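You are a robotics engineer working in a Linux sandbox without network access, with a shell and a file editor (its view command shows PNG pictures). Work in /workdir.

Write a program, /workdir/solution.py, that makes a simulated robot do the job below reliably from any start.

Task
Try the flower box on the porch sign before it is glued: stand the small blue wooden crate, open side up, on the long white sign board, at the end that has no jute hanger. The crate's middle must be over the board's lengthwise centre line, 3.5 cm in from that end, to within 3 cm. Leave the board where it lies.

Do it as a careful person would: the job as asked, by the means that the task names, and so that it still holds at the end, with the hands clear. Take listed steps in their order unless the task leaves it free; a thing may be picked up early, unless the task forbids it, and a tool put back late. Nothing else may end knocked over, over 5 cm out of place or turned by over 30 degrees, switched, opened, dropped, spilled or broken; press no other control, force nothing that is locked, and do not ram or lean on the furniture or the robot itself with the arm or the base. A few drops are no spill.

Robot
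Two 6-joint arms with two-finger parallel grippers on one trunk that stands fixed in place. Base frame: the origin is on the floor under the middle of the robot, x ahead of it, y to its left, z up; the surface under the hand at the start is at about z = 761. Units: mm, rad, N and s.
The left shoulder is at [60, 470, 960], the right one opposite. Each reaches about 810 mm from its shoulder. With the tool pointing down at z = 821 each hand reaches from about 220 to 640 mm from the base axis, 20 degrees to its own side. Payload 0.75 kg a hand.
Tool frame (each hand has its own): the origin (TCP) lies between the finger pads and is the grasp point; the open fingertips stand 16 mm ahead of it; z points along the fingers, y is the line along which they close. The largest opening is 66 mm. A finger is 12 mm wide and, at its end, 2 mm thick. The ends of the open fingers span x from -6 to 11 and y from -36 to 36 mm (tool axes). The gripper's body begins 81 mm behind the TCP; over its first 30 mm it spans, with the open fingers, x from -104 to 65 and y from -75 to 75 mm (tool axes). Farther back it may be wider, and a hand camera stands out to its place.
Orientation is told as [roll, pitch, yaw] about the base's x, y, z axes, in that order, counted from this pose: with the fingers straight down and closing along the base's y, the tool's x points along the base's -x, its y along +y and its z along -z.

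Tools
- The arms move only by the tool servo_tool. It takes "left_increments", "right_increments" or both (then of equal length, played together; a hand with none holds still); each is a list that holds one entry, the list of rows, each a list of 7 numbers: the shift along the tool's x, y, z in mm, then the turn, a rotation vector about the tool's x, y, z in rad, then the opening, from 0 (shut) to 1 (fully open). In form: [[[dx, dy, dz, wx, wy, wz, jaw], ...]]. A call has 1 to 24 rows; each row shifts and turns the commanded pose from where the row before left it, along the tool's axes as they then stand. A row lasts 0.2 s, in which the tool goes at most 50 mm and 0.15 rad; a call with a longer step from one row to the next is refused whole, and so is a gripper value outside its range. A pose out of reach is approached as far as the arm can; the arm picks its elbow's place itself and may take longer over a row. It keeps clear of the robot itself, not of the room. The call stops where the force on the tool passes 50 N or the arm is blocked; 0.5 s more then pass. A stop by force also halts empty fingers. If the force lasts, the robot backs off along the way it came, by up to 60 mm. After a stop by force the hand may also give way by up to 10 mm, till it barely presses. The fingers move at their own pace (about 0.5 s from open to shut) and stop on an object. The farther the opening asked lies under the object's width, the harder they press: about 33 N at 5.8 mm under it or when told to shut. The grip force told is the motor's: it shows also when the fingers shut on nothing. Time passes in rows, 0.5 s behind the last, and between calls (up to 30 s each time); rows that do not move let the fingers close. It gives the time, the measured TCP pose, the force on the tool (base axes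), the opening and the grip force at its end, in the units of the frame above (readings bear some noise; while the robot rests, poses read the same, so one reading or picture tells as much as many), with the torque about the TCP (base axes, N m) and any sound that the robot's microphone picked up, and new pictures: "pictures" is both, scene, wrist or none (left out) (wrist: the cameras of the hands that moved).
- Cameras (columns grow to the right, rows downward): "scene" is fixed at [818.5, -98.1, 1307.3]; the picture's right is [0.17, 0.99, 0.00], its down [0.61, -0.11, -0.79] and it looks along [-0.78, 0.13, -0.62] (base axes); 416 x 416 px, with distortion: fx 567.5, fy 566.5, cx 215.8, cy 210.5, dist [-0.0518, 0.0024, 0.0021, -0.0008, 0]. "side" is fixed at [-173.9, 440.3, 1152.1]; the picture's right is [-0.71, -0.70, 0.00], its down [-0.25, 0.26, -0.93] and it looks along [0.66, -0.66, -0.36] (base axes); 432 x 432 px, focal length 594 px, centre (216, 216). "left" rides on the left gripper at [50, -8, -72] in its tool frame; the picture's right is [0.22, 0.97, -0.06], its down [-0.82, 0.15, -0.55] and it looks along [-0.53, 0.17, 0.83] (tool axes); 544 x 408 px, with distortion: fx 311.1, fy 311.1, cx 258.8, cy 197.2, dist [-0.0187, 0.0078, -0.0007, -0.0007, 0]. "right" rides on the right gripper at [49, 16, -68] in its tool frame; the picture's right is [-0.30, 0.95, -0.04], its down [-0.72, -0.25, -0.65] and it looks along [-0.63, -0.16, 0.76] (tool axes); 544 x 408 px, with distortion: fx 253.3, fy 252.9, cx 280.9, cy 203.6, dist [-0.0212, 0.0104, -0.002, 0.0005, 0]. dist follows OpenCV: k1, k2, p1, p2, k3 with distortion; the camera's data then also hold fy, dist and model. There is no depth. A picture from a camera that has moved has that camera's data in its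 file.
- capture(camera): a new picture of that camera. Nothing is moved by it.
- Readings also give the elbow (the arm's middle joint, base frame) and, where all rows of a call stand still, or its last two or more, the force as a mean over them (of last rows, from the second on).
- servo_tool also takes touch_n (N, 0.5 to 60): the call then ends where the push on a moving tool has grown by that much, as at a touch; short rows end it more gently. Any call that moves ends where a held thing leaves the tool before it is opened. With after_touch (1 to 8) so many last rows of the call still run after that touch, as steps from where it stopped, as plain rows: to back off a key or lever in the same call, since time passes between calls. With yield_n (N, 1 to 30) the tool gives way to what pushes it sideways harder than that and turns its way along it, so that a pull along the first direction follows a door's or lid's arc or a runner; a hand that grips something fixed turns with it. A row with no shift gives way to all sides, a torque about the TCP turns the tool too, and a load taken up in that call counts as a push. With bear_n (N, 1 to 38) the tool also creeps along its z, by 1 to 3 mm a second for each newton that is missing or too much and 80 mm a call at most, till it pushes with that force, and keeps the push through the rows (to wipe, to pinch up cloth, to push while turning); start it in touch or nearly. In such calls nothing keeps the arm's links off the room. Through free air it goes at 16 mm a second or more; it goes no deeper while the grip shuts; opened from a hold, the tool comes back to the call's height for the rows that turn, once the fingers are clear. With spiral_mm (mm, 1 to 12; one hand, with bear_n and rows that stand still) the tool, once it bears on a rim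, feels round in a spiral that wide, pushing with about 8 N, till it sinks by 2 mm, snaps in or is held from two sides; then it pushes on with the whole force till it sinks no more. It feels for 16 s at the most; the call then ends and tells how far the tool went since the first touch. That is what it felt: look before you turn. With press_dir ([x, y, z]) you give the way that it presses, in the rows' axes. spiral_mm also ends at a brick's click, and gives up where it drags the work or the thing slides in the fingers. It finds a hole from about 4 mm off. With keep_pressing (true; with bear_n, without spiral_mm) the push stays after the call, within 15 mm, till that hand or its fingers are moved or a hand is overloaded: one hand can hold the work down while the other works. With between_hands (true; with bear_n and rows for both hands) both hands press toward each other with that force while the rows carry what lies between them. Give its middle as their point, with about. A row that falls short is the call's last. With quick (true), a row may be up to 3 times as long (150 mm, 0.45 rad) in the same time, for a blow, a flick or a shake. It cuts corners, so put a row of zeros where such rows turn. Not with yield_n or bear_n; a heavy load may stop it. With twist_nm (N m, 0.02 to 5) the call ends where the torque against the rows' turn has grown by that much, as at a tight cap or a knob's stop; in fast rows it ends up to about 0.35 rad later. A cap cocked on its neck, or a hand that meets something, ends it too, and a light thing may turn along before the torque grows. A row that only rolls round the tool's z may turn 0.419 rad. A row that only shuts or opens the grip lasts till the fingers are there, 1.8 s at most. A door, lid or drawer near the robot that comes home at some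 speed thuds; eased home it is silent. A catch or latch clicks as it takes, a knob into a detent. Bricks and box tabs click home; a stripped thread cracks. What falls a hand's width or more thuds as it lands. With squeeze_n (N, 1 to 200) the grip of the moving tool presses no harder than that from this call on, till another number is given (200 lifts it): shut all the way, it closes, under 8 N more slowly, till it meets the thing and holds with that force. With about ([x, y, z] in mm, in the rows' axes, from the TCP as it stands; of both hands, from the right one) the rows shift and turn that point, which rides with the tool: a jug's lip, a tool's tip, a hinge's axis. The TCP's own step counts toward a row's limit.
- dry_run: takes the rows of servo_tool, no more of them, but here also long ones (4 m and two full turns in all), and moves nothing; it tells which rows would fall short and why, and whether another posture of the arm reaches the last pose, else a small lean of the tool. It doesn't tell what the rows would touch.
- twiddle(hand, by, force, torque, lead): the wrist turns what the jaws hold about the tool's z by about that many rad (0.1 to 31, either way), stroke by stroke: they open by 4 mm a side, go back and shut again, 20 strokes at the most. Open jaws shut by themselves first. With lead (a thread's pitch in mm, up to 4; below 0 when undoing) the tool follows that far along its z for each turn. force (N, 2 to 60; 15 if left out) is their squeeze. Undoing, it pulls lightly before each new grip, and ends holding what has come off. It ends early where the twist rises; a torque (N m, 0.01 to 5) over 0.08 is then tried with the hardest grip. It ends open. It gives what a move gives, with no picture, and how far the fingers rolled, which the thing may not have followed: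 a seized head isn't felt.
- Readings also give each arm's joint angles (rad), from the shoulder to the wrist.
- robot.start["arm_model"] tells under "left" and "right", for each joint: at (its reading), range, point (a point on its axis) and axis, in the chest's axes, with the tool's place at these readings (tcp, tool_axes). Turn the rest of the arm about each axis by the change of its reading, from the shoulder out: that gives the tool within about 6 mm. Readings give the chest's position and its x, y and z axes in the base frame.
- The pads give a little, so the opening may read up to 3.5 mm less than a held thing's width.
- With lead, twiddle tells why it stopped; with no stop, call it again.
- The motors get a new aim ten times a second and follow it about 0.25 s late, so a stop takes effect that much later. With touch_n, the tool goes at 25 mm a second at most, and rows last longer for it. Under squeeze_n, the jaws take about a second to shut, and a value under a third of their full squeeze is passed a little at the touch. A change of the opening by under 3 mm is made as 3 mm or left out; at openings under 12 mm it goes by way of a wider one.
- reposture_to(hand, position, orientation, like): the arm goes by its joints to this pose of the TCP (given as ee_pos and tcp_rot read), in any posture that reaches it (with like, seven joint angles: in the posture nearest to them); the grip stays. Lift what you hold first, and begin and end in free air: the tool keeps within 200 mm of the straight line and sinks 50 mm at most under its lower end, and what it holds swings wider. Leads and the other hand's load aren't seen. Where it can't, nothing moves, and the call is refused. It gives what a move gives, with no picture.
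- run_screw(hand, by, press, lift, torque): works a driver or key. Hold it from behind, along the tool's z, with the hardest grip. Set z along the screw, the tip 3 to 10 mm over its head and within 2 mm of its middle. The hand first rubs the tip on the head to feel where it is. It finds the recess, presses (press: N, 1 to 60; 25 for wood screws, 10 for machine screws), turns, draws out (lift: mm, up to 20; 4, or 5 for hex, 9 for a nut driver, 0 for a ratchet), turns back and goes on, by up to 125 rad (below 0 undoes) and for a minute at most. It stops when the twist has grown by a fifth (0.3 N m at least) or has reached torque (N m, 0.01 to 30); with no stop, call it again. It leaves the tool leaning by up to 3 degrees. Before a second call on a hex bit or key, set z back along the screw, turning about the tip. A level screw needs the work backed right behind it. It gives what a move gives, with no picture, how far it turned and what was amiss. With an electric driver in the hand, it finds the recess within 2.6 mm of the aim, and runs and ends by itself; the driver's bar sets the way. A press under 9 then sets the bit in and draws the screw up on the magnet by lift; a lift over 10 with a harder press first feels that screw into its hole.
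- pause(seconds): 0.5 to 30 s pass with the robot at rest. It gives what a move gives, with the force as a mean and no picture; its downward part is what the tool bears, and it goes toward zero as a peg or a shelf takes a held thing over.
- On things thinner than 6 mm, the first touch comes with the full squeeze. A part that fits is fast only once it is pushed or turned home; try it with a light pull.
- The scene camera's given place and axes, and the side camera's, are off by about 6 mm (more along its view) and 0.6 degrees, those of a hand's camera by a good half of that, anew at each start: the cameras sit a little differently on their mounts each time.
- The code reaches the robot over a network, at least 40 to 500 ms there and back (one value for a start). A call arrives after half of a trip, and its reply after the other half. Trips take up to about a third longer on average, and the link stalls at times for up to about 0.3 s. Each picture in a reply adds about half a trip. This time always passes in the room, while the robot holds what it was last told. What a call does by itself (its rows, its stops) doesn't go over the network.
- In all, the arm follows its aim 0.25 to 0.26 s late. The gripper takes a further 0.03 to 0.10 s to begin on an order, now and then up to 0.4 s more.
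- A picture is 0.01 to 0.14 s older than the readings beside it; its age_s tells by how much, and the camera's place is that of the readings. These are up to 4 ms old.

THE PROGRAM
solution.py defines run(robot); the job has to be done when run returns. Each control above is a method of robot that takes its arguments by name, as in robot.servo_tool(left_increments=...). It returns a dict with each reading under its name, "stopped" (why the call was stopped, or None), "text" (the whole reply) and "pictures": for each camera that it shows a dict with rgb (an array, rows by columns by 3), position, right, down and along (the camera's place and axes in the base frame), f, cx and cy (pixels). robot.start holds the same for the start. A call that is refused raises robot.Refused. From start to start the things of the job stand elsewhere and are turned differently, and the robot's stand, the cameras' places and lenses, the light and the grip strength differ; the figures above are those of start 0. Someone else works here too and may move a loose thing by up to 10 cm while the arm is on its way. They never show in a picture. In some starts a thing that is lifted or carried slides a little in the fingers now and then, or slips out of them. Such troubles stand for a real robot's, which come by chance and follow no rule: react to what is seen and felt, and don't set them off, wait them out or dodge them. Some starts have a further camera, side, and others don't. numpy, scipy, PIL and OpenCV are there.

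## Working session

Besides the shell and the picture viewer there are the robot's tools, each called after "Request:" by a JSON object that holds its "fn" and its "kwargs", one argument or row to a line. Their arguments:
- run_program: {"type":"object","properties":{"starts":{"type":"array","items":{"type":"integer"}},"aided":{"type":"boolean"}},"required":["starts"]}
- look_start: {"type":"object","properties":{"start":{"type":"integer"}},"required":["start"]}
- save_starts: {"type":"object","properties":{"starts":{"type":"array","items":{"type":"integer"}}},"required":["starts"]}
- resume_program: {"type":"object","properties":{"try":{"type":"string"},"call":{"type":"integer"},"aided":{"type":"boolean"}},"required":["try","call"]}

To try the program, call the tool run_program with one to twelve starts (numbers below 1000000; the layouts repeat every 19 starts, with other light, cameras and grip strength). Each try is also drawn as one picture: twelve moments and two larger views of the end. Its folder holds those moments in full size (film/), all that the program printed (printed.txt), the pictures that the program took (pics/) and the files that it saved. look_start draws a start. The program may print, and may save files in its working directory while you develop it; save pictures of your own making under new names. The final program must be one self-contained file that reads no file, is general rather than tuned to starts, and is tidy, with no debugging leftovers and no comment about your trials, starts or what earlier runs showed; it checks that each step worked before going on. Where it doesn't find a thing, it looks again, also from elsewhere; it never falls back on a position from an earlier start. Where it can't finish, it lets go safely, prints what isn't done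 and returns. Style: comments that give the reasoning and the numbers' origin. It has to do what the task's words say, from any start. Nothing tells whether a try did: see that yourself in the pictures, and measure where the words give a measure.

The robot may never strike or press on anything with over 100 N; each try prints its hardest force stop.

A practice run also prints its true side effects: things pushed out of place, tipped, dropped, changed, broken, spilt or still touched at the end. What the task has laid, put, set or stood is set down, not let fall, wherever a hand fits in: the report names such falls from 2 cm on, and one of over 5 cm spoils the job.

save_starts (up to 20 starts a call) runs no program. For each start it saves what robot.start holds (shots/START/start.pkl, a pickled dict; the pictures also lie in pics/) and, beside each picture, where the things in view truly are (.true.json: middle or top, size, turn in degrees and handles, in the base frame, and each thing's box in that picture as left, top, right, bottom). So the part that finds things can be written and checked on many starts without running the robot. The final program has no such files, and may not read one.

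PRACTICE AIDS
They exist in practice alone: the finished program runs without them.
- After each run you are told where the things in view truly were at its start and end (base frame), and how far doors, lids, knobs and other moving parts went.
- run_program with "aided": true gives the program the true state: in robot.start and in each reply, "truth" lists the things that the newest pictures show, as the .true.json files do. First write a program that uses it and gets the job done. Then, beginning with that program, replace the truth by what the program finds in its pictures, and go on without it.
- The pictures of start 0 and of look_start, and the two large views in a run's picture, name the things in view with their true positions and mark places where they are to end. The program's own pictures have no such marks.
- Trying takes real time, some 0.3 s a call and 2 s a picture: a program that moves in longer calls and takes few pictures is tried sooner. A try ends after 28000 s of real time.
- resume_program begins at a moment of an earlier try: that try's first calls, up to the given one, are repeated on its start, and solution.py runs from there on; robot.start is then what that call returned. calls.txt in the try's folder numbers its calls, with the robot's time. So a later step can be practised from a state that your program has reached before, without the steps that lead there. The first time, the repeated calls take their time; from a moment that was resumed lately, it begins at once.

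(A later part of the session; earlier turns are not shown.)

```bash
cd /workdir; cat > summ.py <<'E'
import pickle,json,sys,glob,os
import numpy as np
for s in sorted((int(x) for x in os.listdir('shots')),key=lambda s:(s%19,s)):
    d=pickle.load(open(f'shots/{s}/start.pkl','rb'))
    T={}
    for f in glob.glob(f'shots/{s}/pics/*.true.json'):
        for t in json.load(open(f))['things']: T[t['name']]=t
    c=T['small crate'];b=T['sign board'];g=T.get('sign board foot end')
    I=lambda v:' '.join(str(int(x)) for x in v)
    print(s%19,s,len(d['pictures']),'C',I(c['centre']),'|',I(c['size']),int(c['yaw']),c['tilt'],'B',I(b['centre']),'|',I(b['size']),int(b['yaw']),'G',I(g['top']))
E
python3 summ.py
```

```text
0 0 4 C 387 -76 797 | 151 81 72 -93 0 B 387 368 765 | 610 151 8 -93 G 373 103 766
0 19 4 C 387 -76 797 | 151 81 72 -93 0 B 387 368 765 | 610 151 8 -93 G 373 103 766
0 38 4 C 387 -76 797 | 151 81 72 -93 0 B 387 368 765 | 610 151 8 -93 G 373 103 766
0 1007 4 C 387 -76 797 | 151 81 72 -93 0 B 387 368 765 | 610 151 8 -93 G 373 103 766
1 1 4 C 400 -238 805 | 151 81 72 -96 0 B 432 319 773 | 610 151 8 -96 G 407 55 773
1 20 4 C 400 -238 805 | 151 81 72 -96 0 B 432 319 773 | 610 151 8 -96 G 407 55 773
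1 1008 4 C 400 -238 805 | 151 81 72 -96 0 B 432 319 773 | 610 151 8 -96 G 407 55 773
2 2 4 C 283 -119 789 | 151 81 72 -94 0 B 392 334 757 | 610 151 8 -94 G 374 70 758
2 21 4 C 283 -119 789 | 151 81 72 -94 0 B 392 334 757 | 610 151 8 -94 G 374 70 758
2 1009 4 C 283 -119 789 | 151 81 72 -94 0 B 392 334 757 | 610 151 8 -94 G 374 70 758
3 3 4 C 376 -71 799 | 151 81 72 -97 0 B 433 400 767 | 610 151 8 -97 G 403 137 767
3 22 4 C 376 -70 799 | 151 81 72 -97 0 B 433 400 767 | 610 151 8 -97 G 403 137 767
3 1010 4 C 376 -71 799 | 151 81 72 -97 0 B 433 400 767 | 610 151 8 -97 G 403 137 767
4 4 4 C 411 -58 805 | 151 81 72 -96 0 B 510 345 773 | 610 151 8 -96 G 485 81 774
4 23 4 C 411 -58 805 | 151 81 72 -96 0 B 510 345 773 | 610 151 8 -96 G 485 81 774
4 1011 4 C 411 -58 805 | 151 81 72 -96 0 B 510 345 773 | 610 151 8 -96 G 485 81 774
5 5 4 C 298 12 799 | 151 81 72 -90 0 B 377 563 767 | 610 151 8 -90 G 378 298 768
5 24 4 C 298 12 799 | 151 81 72 -90 0 B 377 563 767 | 610 151 8 -90 G 378 298 768
5 1012 4 C 298 12 799 | 151 81 72 -90 0 B 377 563 767 | 610 151 8 -90 G 378 298 768
6 6 4 C 405 -113 790 | 151 81 72 -86 0 B 334 398 758 | 610 151 8 -86 G 352 134 759
6 25 4 C 405 -113 790 | 151 81 72 -86 0 B 334 398 758 | 610 151 8 -86 G 352 134 759
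6 1013 4 C 405 -113 790 | 151 81 72 -86 0 B 334 398 758 | 610 151 8 -86 G 352 134 759
7 7 4 C 351 -75 803 | 151 81 72 -88 0 B 438 376 771 | 610 151 8 -88 G 447 111 772
7 26 4 C 351 -75 803 | 151 81 72 -88 0 B 438 376 771 | 610 151 8 -88 G 447 111 772
7 1014 4 C 351 -74 803 | 151 81 72 -88 0 B 438 376 771 | 610 151 8 -88 G 447 111 772
8 8 4 C 388 -175 801 | 151 81 72 -95 0 B 438 350 769 | 610 151 8 -95 G 415 86 769
8 27 4 C 388 -175 801 | 151 81 72 -95 0 B 438 350 769 | 610 151 8 -95 G 415 86 769
8 1015 4 C 388 -175 801 | 151 81 72 -95 0 B 438 350 769 | 610 151 8 -95 G 415 86 769
9 9 4 C 256 -84 790 | 151 81 72 -85 0 B 333 399 758 | 610 151 8 -85 G 355 135 759
9 28 4 C 256 -84 790 | 151 81 72 -85 0 B 333 399 758 | 610 151 8 -85 G 355 135 759
9 1016 4 C 256 -84 790 | 151 81 72 -85 0 B 333 399 758 | 610 151 8 -85 G 355 135 759
10 10 4 C 356 -164 796 | 151 81 72 -92 0 B 449 383 764 | 610 151 8 -92 G 440 118 765
10 29 4 C 356 -164 796 | 151 81 72 -92 0 B 449 383 764 | 610 151 8 -92 G 440 118 765
10 1017 4 C 356 -164 796 | 151 81 72 -92 0 B 449 383 764 | 610 151 8 -92 G 440 118 765
11 11 4 C 351 -235 787 | 151 81 72 -93 0 B 368 310 755 | 610 151 8 -93 G 354 45 756
11 30 4 C 351 -235 787 | 151 81 72 -93 0 B 368 310 755 | 610 151 8 -93 G 354 45 756
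11 1018 4 C 351 -235 787 | 151 81 72 -93 0 B 368 310 755 | 610 151 8 -93 G 354 45 756
12 12 4 C 332 -21 793 | 151 81 72 -88 0 B 398 426 761 | 610 151 8 -88 G 407 161 762
12 31 4 C 332 -21 793 | 151 81 72 -88 0 B 398 426 761 | 610 151 8 -88 G 407 161 762
12 1019 4 C 332 -21 793 | 151 81 72 -88 0 B 398 426 761 | 610 151 8 -88 G 407 161 762
13 13 4 C 447 -153 795 | 151 81 72 -84 0 B 400 355 763 | 610 151 8 -84 G 426 91 764
13 32 4 C 447 -153 795 | 151 81 72 -84 0 B 400 355 763 | 610 151 8 -84 G 426 91 764
13 1001 4 C 447 -153 795 | 151 81 72 -84 0 B 400 355 763 | 610 151 8 -84 G 426 91 764
13 1020 4 C 447 -153 795 | 151 81 72 -84 0 B 400 355 763 | 610 151 8 -84 G 426 91 764
14 14 4 C 297 -264 789 | 151 81 72 -94 0 B 349 300 757 | 610 151 8 -94 G 329 36 758
14 33 4 C 297 -264 789 | 151 81 72 -94 0 B 349 300 757 | 610 151 8 -94 G 329 36 758
14 1002 4 C 297 -264 789 | 151 81 72 -94 0 B 349 300 757 | 610 151 8 -94 G 329 36 758
15 15 4 C 355 -80 803 | 151 81 72 -89 0 B 381 378 771 | 610 151 8 -89 G 387 113 772
15 34 4 C 355 -81 803 | 151 81 72 -89 0 B 381 378 771 | 610 151 8 -89 G 387 113 772
15 1003 4 C 355 -81 803 | 151 81 72 -89 0 B 381 378 771 | 610 151 8 -89 G 387 113 772
16 16 4 C 255 -19 794 | 151 81 72 -92 0 B 354 388 762 | 610 151 8 -92 G 347 123 763
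16 35 4 C 255 -19 794 | 151 81 72 -92 0 B 354 388 762 | 610 151 8 -92 G 347 123 763
16 1004 4 C 255 -19 794 | 151 81 72 -92 0 B 354 388 762 | 610 151 8 -92 G 347 123 763
17 17 4 C 289 -78 800 | 151 81 72 -87 0 B 365 370 768 | 610 151 8 -87 G 378 106 769
17 36 4 C 289 -78 800 | 151 81 72 -87 0 B 365 370 768 | 610 151 8 -87 G 378 106 769
17 1005 4 C 289 -78 800 | 151 81 72 -87 0 B 365 370 768 | 610 151 8 -87 G 378 106 769
18 18 4 C 381 -33 799 | 151 81 72 -84 0 B 366 450 767 | 610 151 8 -84 G 392 186 768
18 37 4 C 381 -33 799 | 151 81 72 -84 0 B 366 450 767 | 610 151 8 -84 G 392 186 768
18 1006 4 C 381 -33 799 | 151 81 72 -84 0 B 366 450 767 | 610 151 8 -84 G 392 186 768
```

```bash
cd /workdir; cat > dev.py <<'E'
import pickle,json,glob,os
import numpy as np, cv2
def load(s):
    d=pickle.load(open(f'shots/{s}/start.pkl','rb'))
    T={}
    for f in glob.glob(f'shots/{s}/pics/*.true.json'):
        for t in json.load(open(f))['things']: T[t['name']]=t
    return d,T
ALL=sorted(int(x) for x in os.listdir('shots'))
def montage(ims,W,name):
    h=max(i.shape[0] for i in ims); w=max(i.shape[1] for i in ims)
    M=np.zeros((h*((len(ims)+W-1)//W),w*W,3),np.uint8)
    for k,i in enumerate(ims):
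        if i.ndim==2: i=np.dstack([i]*3)
        M[(k//W)*h:(k//W)*h+i.shape[0],(k%W)*w:(k%W)*w+i.shape[1]]=i
    cv2.imwrite(name,M[...,::-1])
def project(p,P):
    P=np.asarray(P,float)-p['position']
    z=P@p['along']; x=P@p['right']/z; y=P@p['down']/z
    k1,k2,p1,p2,k3=p.get('dist',np.zeros(5)); r=x*x+y*y
    g=1+r*(k1+r*(k2+r*k3))
    return np.stack([p['cx']+p['f']*(x*g+2*p1*x*y+p2*(r+2*x*x)),p['cy']+p.get('fy',p['f'])*(y*g+p1*(r+2*y*y)+2*p2*x*y)],-1)
E
cat > t1.py <<'E'
from dev import *
ims=[]
for s in (0,3,9,10,14):
    d,T=load(s); g=np.array(T['sign board foot end']['top']); b=np.array(T['sign board']['centre'])
    u=b-g;u[2]=0;u/=np.linalg.norm(u); v=np.array([u[1],-u[0],0])
    A,B=np.meshgrid(np.arange(-120,280),np.arange(-130,130))
    P=g+A[...,None]*u+B[...,None]*v
    for c in ('scene','side','left'):
        p=d['pictures'][c]; m=project(p,P).astype(np.float32)
        im=cv2.remap(p['rgb'],m[...,0],m[...,1],cv2.INTER_LINEAR)
        for a in (80,):
            for bb in (55,205): cv2.circle(im,(a,bb),2,(255,0,0),-1)
        ims.append(im)
montage(ims,3,'v.png')
E
python3 t1.py
```

```text
(no output)
```

View /workdir/v.png

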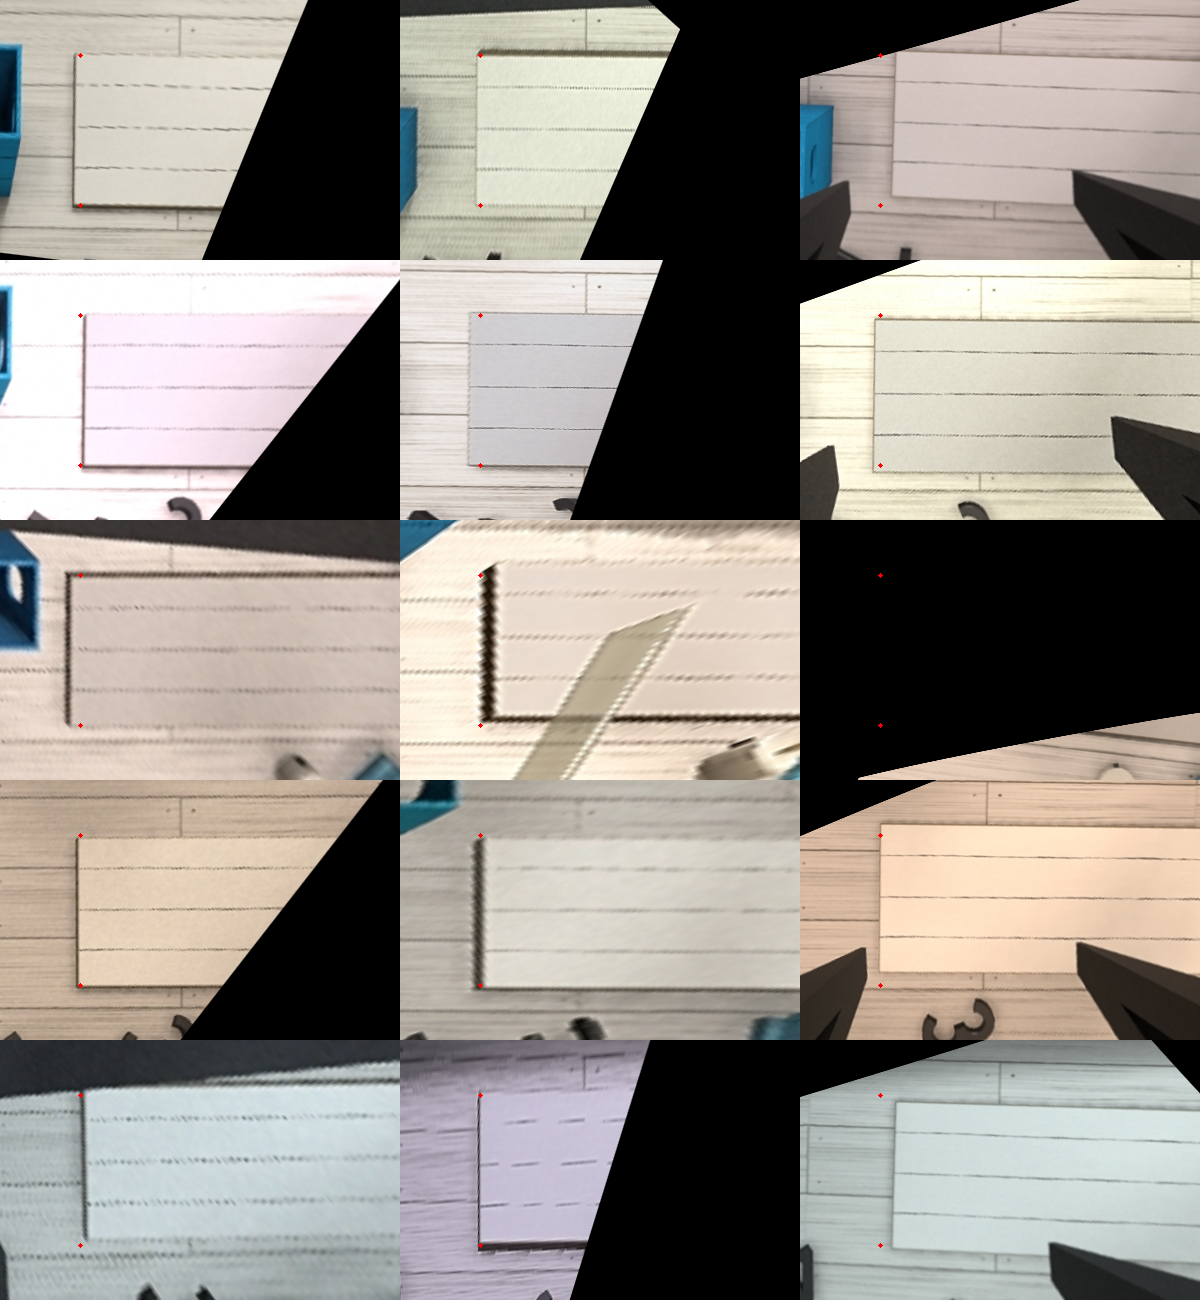

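```bash
cd /workdir; cat > solution.py <<'E'
import numpy as np, pickle
from scipy.spatial.transform import Rotation as Rot
DOWN=np.diag([-1.,1.,-1.])
def upright(yaw): return Rot.from_euler('z',yaw).as_matrix()@DOWN
def pose(r,h): return np.array(r[h+'_ee_pos'],float),Rot.from_euler('xyz',r[h+'_tcp_rot']).as_matrix()@DOWN
def run(robot):
    np.set_printoptions(precision=1,suppress=True)
    st={'r':robot.start}; log=[]
    cmd={h:pose(robot.start,h) for h in('left','right')}
    def truth(r,n):
        for t in r.get('truth') or []:
            if t['name']==n: return t
    def go(h,p,R,jaw,step=30,still=0,tag='',**kw):
        p0,R0=cmd[h]; p=np.array(p,float)
        w=Rot.from_matrix(R0.T@R).as_rotvec()
        n=int(max(1,np.ceil(np.linalg.norm(p-p0)/step),np.ceil(np.linalg.norm(w)/0.12)))
        rows=[]
        for i in range(n):
            Ri=R0@Rot.from_rotvec(w*i/n).as_matrix()
            rows.append([*map(float,Ri.T@(p-p0)/n),*map(float,w/n),jaw])
        rows+=[[0,0,0,0,0,0,jaw]]*still
        r=robot.servo_tool(**{h+'_increments':[rows]},**kw)
        cmd[h]=(p,R); q,Q=pose(r,h)
        t=truth(r,'small crate')
        print(tag,h,'t',r['clock'],'cmd',p,'err',q-p,np.degrees(Rot.from_matrix(Q@R.T).as_rotvec()),'F',r[h+'_contact_force'],'w',r[h+'_width'],r[h+'_finger_force'],r['stopped'],t and (t['centre'],t['yaw'],t['tilt'],t['foot_top_z']))
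        st['r']=r; log.append((tag,r)); return r
    c=truth(robot.start,'small crate'); g=truth(robot.start,'sign board foot end')
    C=np.array(c['centre']); yaw=np.radians(c['yaw']+90); top=c['foot_top_z'][1]
    for i in range(3): r=go('left',*cmd['left'],1,tag='still')
    print(r['text']); print(r.keys())
    go('right',[300,-330,1020],upright(0),1,tag='park')
    d=robot.dry_run(left_increments=[[[0,-300,100,0,0,0,1]]]); print(d)
    u=np.array([-np.sin(yaw),np.cos(yaw),0])
    P=C+u*72; P[2]=top
    R=upright(yaw)
    go('left',P+[0,-40,140],R,1,tag='look',pictures='both')
    go('left',P+[0,0,50],R,1,tag='hover',pictures='both')
    go('left',P+[0,0,-20],R,.8,step=15,tag='down',pictures='both')
    go('left',P+[0,0,-20],R,0,still=2,tag='shut',pictures='both')
    go('left',P+[0,0,15],R,0,step=10,still=2,tag='lift',pictures='both')
    G=np.array(g['top']); R2=upright(yaw+np.pi/2); u2=np.array([-u[1],u[0],0])
    Q=G+u2*72; Q[2]=top
    go('left',Q+[0,0,15],R2,0,step=15,still=2,tag='carry',pictures='both')
    for z in (5,-5,-10,-15,-20,-25):
        r=go('left',Q+[0,0,z],R2,0,step=5,still=2,tag='lower',pictures='scene')
    print(r['text'])
    go('left',Q+[0,0,-25],R2,.6,still=2,tag='open',pictures='both')
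    go('left',Q+[0,0,130],R2,.6,tag='up',pictures='both')
    go('left',[G[0]-20,G[1]+500,1000],upright(0),1,tag='far',pictures='both')
    r=robot.capture(camera='side'); print(r['text'],list(r.keys()),list(r['pictures']))
    pickle.dump(log,open('log.pkl','wb'))
E
```

```text
(no output)
```

Request:
{"fn": "run_program", "kwargs": {
  "starts": [0],
  "aided": true
}}

```text
start 0: the program ran to its end; ended at 44 s after 21 calls; force stops 0; side effects: none; picture: runs/004_start0/film.png
truly, at the start (base frame, mm): small crate middle [387.0, -76.0, 797.0], turned -93.0 degrees; sign board foot end top [373.0, 103.0, 766.0], turned -93.0 degrees; number seven middle [519.0, 36.0, 764.0], turned -8.0 degrees; glue gun plug middle [407.0, -424.0, 828.0], turned 177.0 degrees; small hook middle [573.0, -132.0, 786.0], turned -51.0 degrees; number three middle [573.0, 146.0, 764.0], turned -26.0 degrees; number four middle [552.0, -37.0, 765.0], turned -17.0 degrees; hot glue stick middle [544.0, -277.0, 766.0], turned -1.0 degrees; battery tealight middle [562.0, 245.0, 778.0], turned -97.0 degrees; sign board middle [387.0, 368.0, 765.0], turned -93.0 degrees; glue gun cord middle [467.0, -390.0, 767.0]; small lantern middle [572.0, 342.0, 822.0], turned -93.0 degrees
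truly, at the end (base frame, mm): small crate middle [420.0, -123.0, 797.0], turned -93.0 degrees; sign board foot end top [373.0, 103.0, 766.0], turned -93.0 degrees; glue gun plug middle [407.0, -424.0, 828.0], turned 177.0 degrees; jute hanger middle [406.0, 713.0, 764.0]; glue gun cord middle [467.0, -390.0, 767.0]; hot glue stick middle [544.0, -277.0, 766.0], turned -1.0 degrees; paint dish middle [555.0, 504.0, 774.0], turned -93.0 degrees; sign board middle [387.0, 368.0, 765.0], turned -93.0 degrees; wooden plaque middle [610.0, 766.0, 767.0], turned -90.0 degrees; small hook middle [573.0, -132.0, 786.0], turned -51.0 degrees; hot glue stick middle [710.0, -385.0, 911.0], turned 19.0 degrees; paint dish middle [650.0, 498.0, 774.0], turned -93.0 degrees
truly, parts that move: lantern ring turns from -95 (shut) to 95 (open) degrees: -0 at the start, -0 to -0 on the way, -0 at the end; lantern door turns from 0 (shut) to 130 (open) degrees: 0 at the start, 0 to 0 on the way, 0 at the end; tealight switch slides from 0 (shut) to 6 (open) mm: 0 at the start, 0 to 0 on the way, 0 at the end
 [10.3, -12.1, -3.7] w 0.0 26.0 None ([420.0, -123.0, 797.0], -93.0, 0, [761.0, 833.0])
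lower left t 23.9 cmd [301.1 106.8 838. ] err [-16.2  48.6  11.1] [ 0.1 -0.1  0.9] F [4.9, -5.6, 2.5] w 0.0 25.6 None ([420.0, -123.0, 797.0], -93.0, 0, [761.0, 833.0])
lower left t 25.9 cmd [301.1 106.8 828. ] err [-16.3  48.5  16. ] [-0.4 -0.5  0.9] F [3.3, -1.9, 5.6] w 0.0 25.9 None ([420.0, -123.0, 797.0], -93.0, 0, [761.0, 833.0])
lower left t 27.6 cmd [301.1 106.8 823. ] err [-16.6  48.2  14.8] [-0.4 -0.5  0.9] F [2.4, -1.8, 4.9] w 0.0 26.2 None ([420.0, -123.0, 797.0], -93.0, 0, [761.0, 833.0])
lower left t 29.3 cmd [301.1 106.8 818. ] err [-16.3  48.4  15.1] [-0.4 -0.5  0.9] F [2.6, -2.5, 5.8] w 0.0 25.9 None ([420.0, -123.0, 797.0], -93.0, 0, [761.0, 833.0])
lower left t 31.0 cmd [301.1 106.8 813. ] err [-16.1  47.5  14.8] [-0.4 -0.5  0.9] F [0.6, -0.9, 6.0] w 0.0 25.8 None ([420.0, -123.0, 797.0], -93.0, 0, [761.0, 833.0])
lower left t 32.8 cmd [301.1 106.8 808. ] err [-16.1  47.   15.9] [-0.4 -0.5  0.9] F [3.2, -1.4, 6.8] w 0.0 25.9 None ([420.0, -123.0, 797.0], -93.0, 0, [761.0, 833.0])
clock: 32.8
left_ee_pos: [285.0, 153.8, 823.9]
left_tcp_rot: [-0.009, 0.007, 1.534]
left_contact_force: [3.2, -1.4, 6.8]
left_mean force: [2.17, -1.69, 6.0]
left_ft_torque: [0.38, 0.26, -0.04]
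left_width: 0.0
left_finger_force: 25.9
left_joint angles: [0.953, 0.354, 0.0, 1.934, -0.003, 0.843, 2.489]
left_elbow: [153.0, 339.8, 1221.1]
right_ee_pos: [303.2, -327.1, 1017.9]
right_tcp_rot: [0.0, 0.007, 0.004]
right_contact_force: [9.5, 6.8, 2.4]
right_mean force: [10.05, 7.28, 2.09]
right_ft_torque: [-0.01, -0.05, -0.02]
right_width: 66.0
right_finger_force: 0.1
right_joint angles: [0.527, -0.237, 0.0, 1.969, 0.005, 1.417, 0.522]
right_elbow: [48.9, -476.1, 1266.1]
left joints allow a turn about the tool's z of: [5.411, -0.524]
chest position: [0.2, 0.0, 960.0]
chest axes: [[1.0, 0.0, 0.0], [0.0, 1.0, 0.0], [0.0, 0.0, 1.0]]
open left t 35.1 cmd [301.1 106.8 808. ] err [-16.3  47.3  15.8] [-0.3 -0.4  0.9] F [3.2, -3.8, 1.3] w 40.0 0.0 None ([420.0, -123.0, 797.0], -93.0, 0, [761.0, 833.0])
up left t 37.6 cmd [301.1 106.8 963. ] err [-19.1  51.2  -1.9] [1.1 0.5 1. ] F [-0.3, 0.3, -8.2] w 40.0 0.2 None ([420.0, -123.0, 797.0], -93.0, 0, [761.0, 833.0])
far left t 42.4 cmd [ 353.  603. 1000.] err [-27.7  47.1   5.9] [-1.2 -0.2  1. ] F [-9.6, -6.4, -6.7] w 66.0 0.0 None ([420.0, -123.0, 797.0], -93.0, 0, [761.0, 833.0])
taken ['stopped', 'text', 'taken', 'truth', 'pictures'] ['side']
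```

```bash
cd /workdir; ls runs/004_start0 runs/004_start0/pics | head -30; cut -c1-260 runs/004_start0/printed.txt | head -40; cat runs/004_start0/calls.txt | cut -c1-200 | head -12
```

```text
runs/004_start0:
calls.txt
film
film.png
log.pkl
pics
printed.txt
solution.py

runs/004_start0/pics:
000_left.json
000_left.png
000_right.json
000_right.png
000_scene.json
000_scene.png
000_side.json
000_side.png
007_left.json
007_left.png
007_scene.json
007_scene.png
008_left.json
008_left.png
008_scene.json
008_scene.png
009_left.json
009_left.png
009_scene.json
009_scene.png
still left t 0.9 cmd [ 334.   119.1 1003.5] err [-0.1  0.1  0. ] [0. 0. 0.] F [-1.3, 0.1, 0.5] w 66.0 0.1 None ([387.0, -76.0, 797.0], -93.0, 0, [761.0, 833.0])
still left t 2.1 cmd [ 334.   119.1 1003.5] err [-0.1  0.1  0. ] [0. 0. 0.] F [-0.7, 0.5, 0.6] w 66.0 0.1 None ([387.0, -76.0, 797.0], -93.0, 0, [761.0, 833.0])
still left t 3.2 cmd [ 334.   119.1 1003.5] err [-0.1  0.1  0. ] [0. 0. 0.] F [-0.8, 0.6, 0.7] w 66.0 0.1 None ([387.0, -76.0, 797.0], -93.0, 0, [761.0, 833.0])
clock: 3.2
left_ee_pos: [333.9, 119.2, 1003.5]
left_tcp_rot: [0.01, 0.009, -0.002]
left_contact_force: [-0.8, 0.6, 0.7]
left_mean force: [-0.29, 0.5, 0.43]
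left_ft_torque: [0.17, 0.09, -0.03]
left_width: 66.0
left_finger_force: 0.1
left_joint angles: [0.908, 0.311, 0.0, 1.34, 0.0, 1.504, 0.906]
left_elbow: [151.1, 352.8, 1226.9]
right_ee_pos: [326.1, -137.6, 1006.0]
right_tcp_rot: [-0.01, 0.005, 0.0]
right_contact_force: [-1.1, -2.6, -0.9]
right_mean force: [-1.7, -1.9, -1.43]
right_ft_torque: [0.06, -0.15, -0.01]
right_width: 66.0
right_finger_force: 0.0
right_joint angles: [0.895, 0.243, 0.0, 1.433, -0.002, 1.478, 0.895]
right_elbow: [141.1, -368.9, 1236.9]
left joints allow a turn about the tool's z of: [3.84, -2.094]
chest position: [0.2, 0.0, 960.0]
chest axes: [[1.0, 0.0, 0.0], [0.0, 1.0, 0.0], [0.0, 0.0, 1.0]]
dict_keys(['stopped', 'text', 'clock', 'left_ee_pos', 'left_tcp_rot', 'left_contact_force', 'left_mean force', 'left_ft_torque', 'left_width', 'left_finger_force', 'left_joint angles', 'left_elbow', 'right_ee_pos', 'right_tcp_rot', 'right_contact_force', 'righ
park right t 5.5 cmd [ 300. -330. 1020.] err [ 3.6  3.8 -2. ] [-0.   0.4  0.3] F [9.6, 7.4, 3.2] w 66.0 0.1 None ([387.0, -76.0, 797.0], -93.0, 0, [761.0, 833.0])
{'stopped': None, 'text': 'left hand would fall short: row 1 (row 1: the arm is stretched; short by 156.0 mm and 0.0 rad; no clear posture reaches the last pose from here)', 'left hand would fall short': 'row 1 (row 1: the arm is stretched; short by 156.0 mm a
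look left t 8.0 cmd [390.8 -44.1 973. ] err [-13.3  48.9  18.1] [-0.6 -0.8  1.1] F [-0.1, 1.5, 2.1] w 66.0 0.0 None ([387.0, -76.0, 797.0], -93.0, 0, [761.0, 833.0])
hover left t 10.2 cmd [390.8  -4.1 883. ] err [-19.7  50.2  -4.7] [1.7 1.1 1. ] F [15.7, -21.8, -1.2] w 66.0 0.0 None ([387.0, -76.0, 797.0], -93.0, 0, [761.0, 833.0])
down left t 12.6 cmd [390.8  -4.1 813. ] err [-17.5  48.3  17.2] [-0.2 -0.3  0.9] F [2.4, -5.1, 5.5] w 53.0 0.1 None ([420.0, -123.0, 797.0], -93.0, 0, [761.0, 833.0])
shut left t 14.7 cmd [390.8  -4.1 813. ] err [-17.2  48.9  15.4] [-0.3 -0.3  0.9] F [3.7, -5.2, 5.5] w 0.0 25.9 None ([420.0, -123.0, 797.0], -93.0, 0, [761.0, 833.0])
lift left t 17.2 cmd [390.8  -4.1 848. ] err [-20.5  53.5  -9.4] [1.7 1.1 0.9] F [-1.6, 1.7, -8.3] w 0.0 25.7 None ([420.0, -123.0, 797.0], -93.0, 0, [761.0, 833.0])
carry left t 21.8 cmd [301.1 106.8 848. ] err [-17.2  50.7   3.2] [1.1 0.6 0.9] F [10.3, -12.1, -3.7] w 0.0 26.0 None ([420.0, -123.0, 797.0], -93.0, 0, [761.0, 833.0])
lower left t 23.9 cmd [301.1 106.8 838. ] err [-16.2  48.6  11.1] [ 0.1 -0.1  0.9] F [4.9, -5.6, 2.5] w 0.0 25.6 None ([420.0, -123.0, 797.0], -93.0, 0, [761.0, 833.0])
lower left t 25.9 cmd [301.1 106.8 828. ] err [-16.3  48.5  16. ] [-0.4 -0.5  0.9] F [3.3, -1.9, 5.6] w 0.0 25.9 None ([420.0, -123.0, 797.0], -93.0, 0, [761.0, 833.0])
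lower left t 27.6 cmd [301.1 106.8 823. ] err [-16.6  48.2  14.8] [-0.4 -0.5  0.9] F [2.4, -1.8, 4.9] w 0.0 26.2 None ([420.0, -123.0, 797.0], -93.0, 0, [761.0, 833.0])
lower left t 29.3 cmd [301.1 106.8 818. ] err [-16.3  48.4  15.1] [-0.4 -0.5  0.9] F [2.6, -2.5, 5.8] w 0.0 25.9 None ([420.0, -123.0, 797.0], -93.0, 0, [761.0, 833.0])
lower left t 31.0 cmd [301.1 106.8 813. ] err [-16.1  47.5  14.8] [-0.4 -0.5  0.9] F [0.6, -0.9, 6.0] w 0.0 25.8 None ([420.0, -123.0, 797.0], -93.0, 0, [761.0, 833.0])
lower left t 32.8 cmd [301.1 106.8 808. ] err [-16.1  47.   15.9] [-0.4 -0.5  0.9] F [3.2, -1.4, 6.8] w 0.0 25.9 None ([420.0, -123.0, 797.0], -93.0, 0, [761.0, 833.0])
1 0.9 s servo_tool
2 2.1 s servo_tool
3 3.2 s servo_tool
4 5.5 s servo_tool
5 5.9 s dry_run
6 8.0 s servo_tool
7 10.2 s servo_tool
8 12.6 s servo_tool
9 14.7 s servo_tool
10 17.2 s servo_tool
11 21.8 s servo_tool
12 23.9 s servo_tool
```

View /workdir/runs/004_start0/film.png

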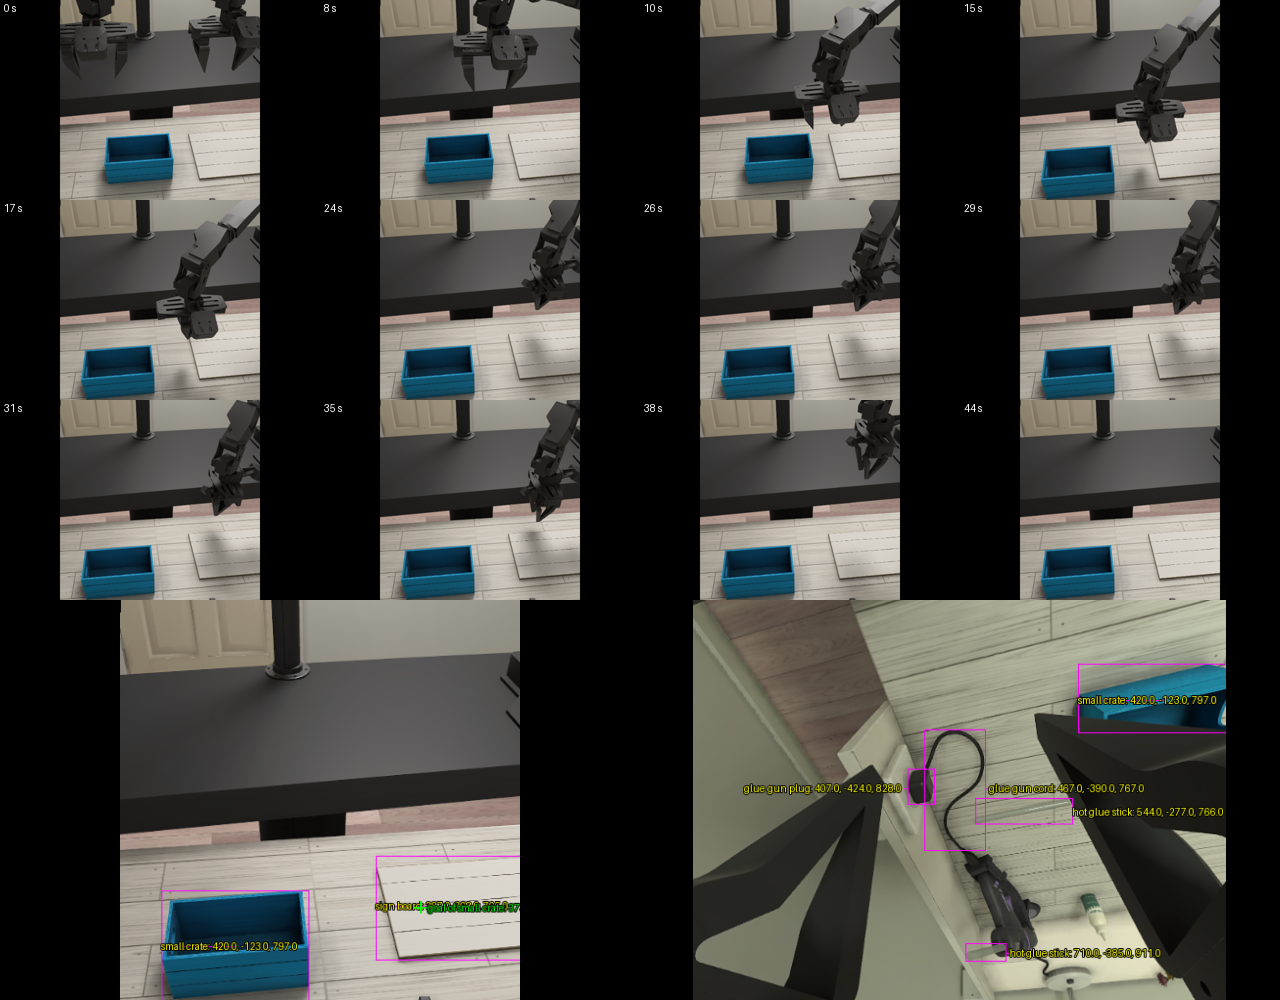

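```bash
cd /workdir; cat > solution.py <<'E'
import numpy as np, pickle, itertools
from scipy.spatial.transform import Rotation as Rot
DOWN=np.diag([-1.,1.,-1.]); UP=np.array([0,0,1.])
def rz(a): return Rot.from_euler('z',a).as_matrix()
def ry(a): return Rot.from_euler('y',a).as_matrix()
def pose(r,h): return np.array(r[h+'_ee_pos'],float),Rot.from_euler('xyz',r[h+'_tcp_rot']).as_matrix()@DOWN
SH={'left':np.array([60,470,960.]),'right':np.array([60,-470,960.])}
def run(robot):
    np.set_printoptions(precision=1,suppress=True)
    st={'r':robot.start}; log=[('start',robot.start)]; T={}
    def upd(r):
        for t in r.get('truth') or []: T[t['name']]=t
    upd(robot.start)
    def play(h,p,R,jaw,step=30,still=0,tag='',**kw):
        p0,R0=pose(st['r'],h); p=np.array(p,float)
        w=Rot.from_matrix(R0.T@R).as_rotvec()
        n=int(min(24-still,max(1,np.ceil(np.linalg.norm(p-p0)/step),np.ceil(np.linalg.norm(w)/0.12))))
        rows=[]
        for i in range(n):
            Ri=R0@Rot.from_rotvec(w*i/n).as_matrix()
            rows.append([*map(float,Ri.T@(p-p0)/n),*map(float,w/n),jaw])
        rows+=[[0,0,0,0,0,0,jaw]]*still
        r=robot.servo_tool(**{h+'_increments':[rows]},**kw)
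        q,Q=pose(r,h); upd(r); t=T['small crate']
        print(tag,h[0],r['clock'],q,'e',q-p,np.degrees(Rot.from_matrix(Q@R.T).as_rotvec()),'F',r.get(h+'_mean force',r[h+'_contact_force']),'w',r[h+'_width'],r['stopped'],t['centre'],t['yaw'],t['tilt'],t['foot_top_z'])
        st['r']=r
        if r['pictures']: log.append((tag,r))
        return r
    def go(h,p,R,jaw,tol=5,**kw):
        for i in range(3):
            r=play(h,p,R,jaw,**kw)
            if np.linalg.norm(pose(r,h)[0]-p)<tol: break
    def snap(tag,h):
        r=dict(st['r']); r['pictures']={}
        for c in (h,'scene','side'):
            x=robot.capture(camera=c); r['pictures'].update(x['pictures']); upd(x)
        r['truth']=list(T.values()); log.append((tag,r))
    def plan(C,yaw,G,gy):
        best=None
        for h,k,flip,tilt,turn in itertools.product(SH,range(4),(0,1),np.radians([0,-10,10,-20,20]),range(-2,3)):
            off=rz(k*np.pi/2)@[(72,37)[k%2],0,-20]
            ty=(yaw+k*np.pi/2+np.pi/2+flip*np.pi+np.pi)%(2*np.pi)-np.pi
            dy=(gy-yaw+np.pi/2)%np.pi-np.pi/2+turn*np.pi
            cost=abs(tilt)*3+abs(dy)*.5+.3*abs(ty)
            for P,a,b in((C,yaw,ty),(G,yaw+dy,ty+dy)):
                R=rz(b)@DOWN@ry(tilt); w=P+rz(a)@off-200*R[:,2]+UP*30-SH[h]; d=np.linalg.norm(w)
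                cost+=max(0,d-500)/40+(d>560)*(100)+(abs(b-np.arctan2(w[1],w[0]))>2.7)*1000
            if best is None or cost<best[0]: best=(cost,h,k,off,ty,tilt,dy)
        return best
    go('right',[270,-470,1060],DOWN,1,tol=30,tag='park')
    g=T['sign board foot end']; G=np.array(g['top'])+UP*71; gy=np.radians(g['yaw']+90)
    go('left',G+[-20,0,110],DOWN,1,tol=30,tag='end'); snap('end','left')
    go('left',G+rz(gy)@[-20,520,110],DOWN,1,tol=30,tag='far'); snap('far','left')
    go('left',[270,470,1060],DOWN,1,tol=30,tag='park'); snap('park','left')
    for attempt in range(3):
        c=T['small crate']; C=np.array([*c['centre'][:2],c['foot_top_z'][1]]); yaw=np.radians(c['yaw'])
        cost,h,k,off,ty,tilt,dy=b=plan(C,yaw,G,gy); print('plan',b)
        if cost>100: break
        R=rz(ty)@DOWN@ry(tilt); P=C+rz(yaw)@off
        go(h,P-R[:,2]*140,R,1,tol=15,tag='look'); snap('look',h)
        go(h,P-R[:,2]*60,R,1,tag='hover'); snap('hover',h)
        if np.linalg.norm(np.array(T['small crate']['centre'][:2])-C[:2])<8:
            go(h,P,R,.8,step=15,tag='down'); snap('down',h)
        if np.linalg.norm(np.array(T['small crate']['centre'][:2])-C[:2])>8:
            go(h,P-R[:,2]*140,R,1,tol=30,tag='back'); go(h,[270,SH[h][1],1060],DOWN,1,tol=30,tag='park'); continue
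        play(h,*pose(st['r'],h),0,still=2,tag='shut')
        go(h,P+UP*25,R,0,step=10,tag='lift'); snap('lift',h)
        for f in (1/3,2/3,1):
            R2=rz(ty+dy*f)@DOWN@ry(tilt); Q=C+(G-C)*f+rz(yaw+dy*f)@off
            play(h,Q+UP*25,R2,0,step=15,tag='carry')
            if f>.5: snap('carry',h)
        for i in range(14):
            p,Rm=pose(st['r'],h)
            play(h,p-UP*6,Rm,0,step=6,still=2,tag='lower')
            if p[2]<Q[2]-12 or st['r'][h+'_mean force'][2]>16: break
        print('expected',Q)
        play(h,*pose(st['r'],h),.6,still=2,tag='open')
        go(h,Q-R2[:,2]*140,R2,.6,tol=30,tag='up'); snap('up',h)
        go(h,[270,SH[h][1],1060],DOWN,1,tol=30,tag='park'); snap('done',h)
        break
    pickle.dump(log,open('log.pkl','wb'))
    print('.\n'*1500)
E
```

```text
(no output)
```

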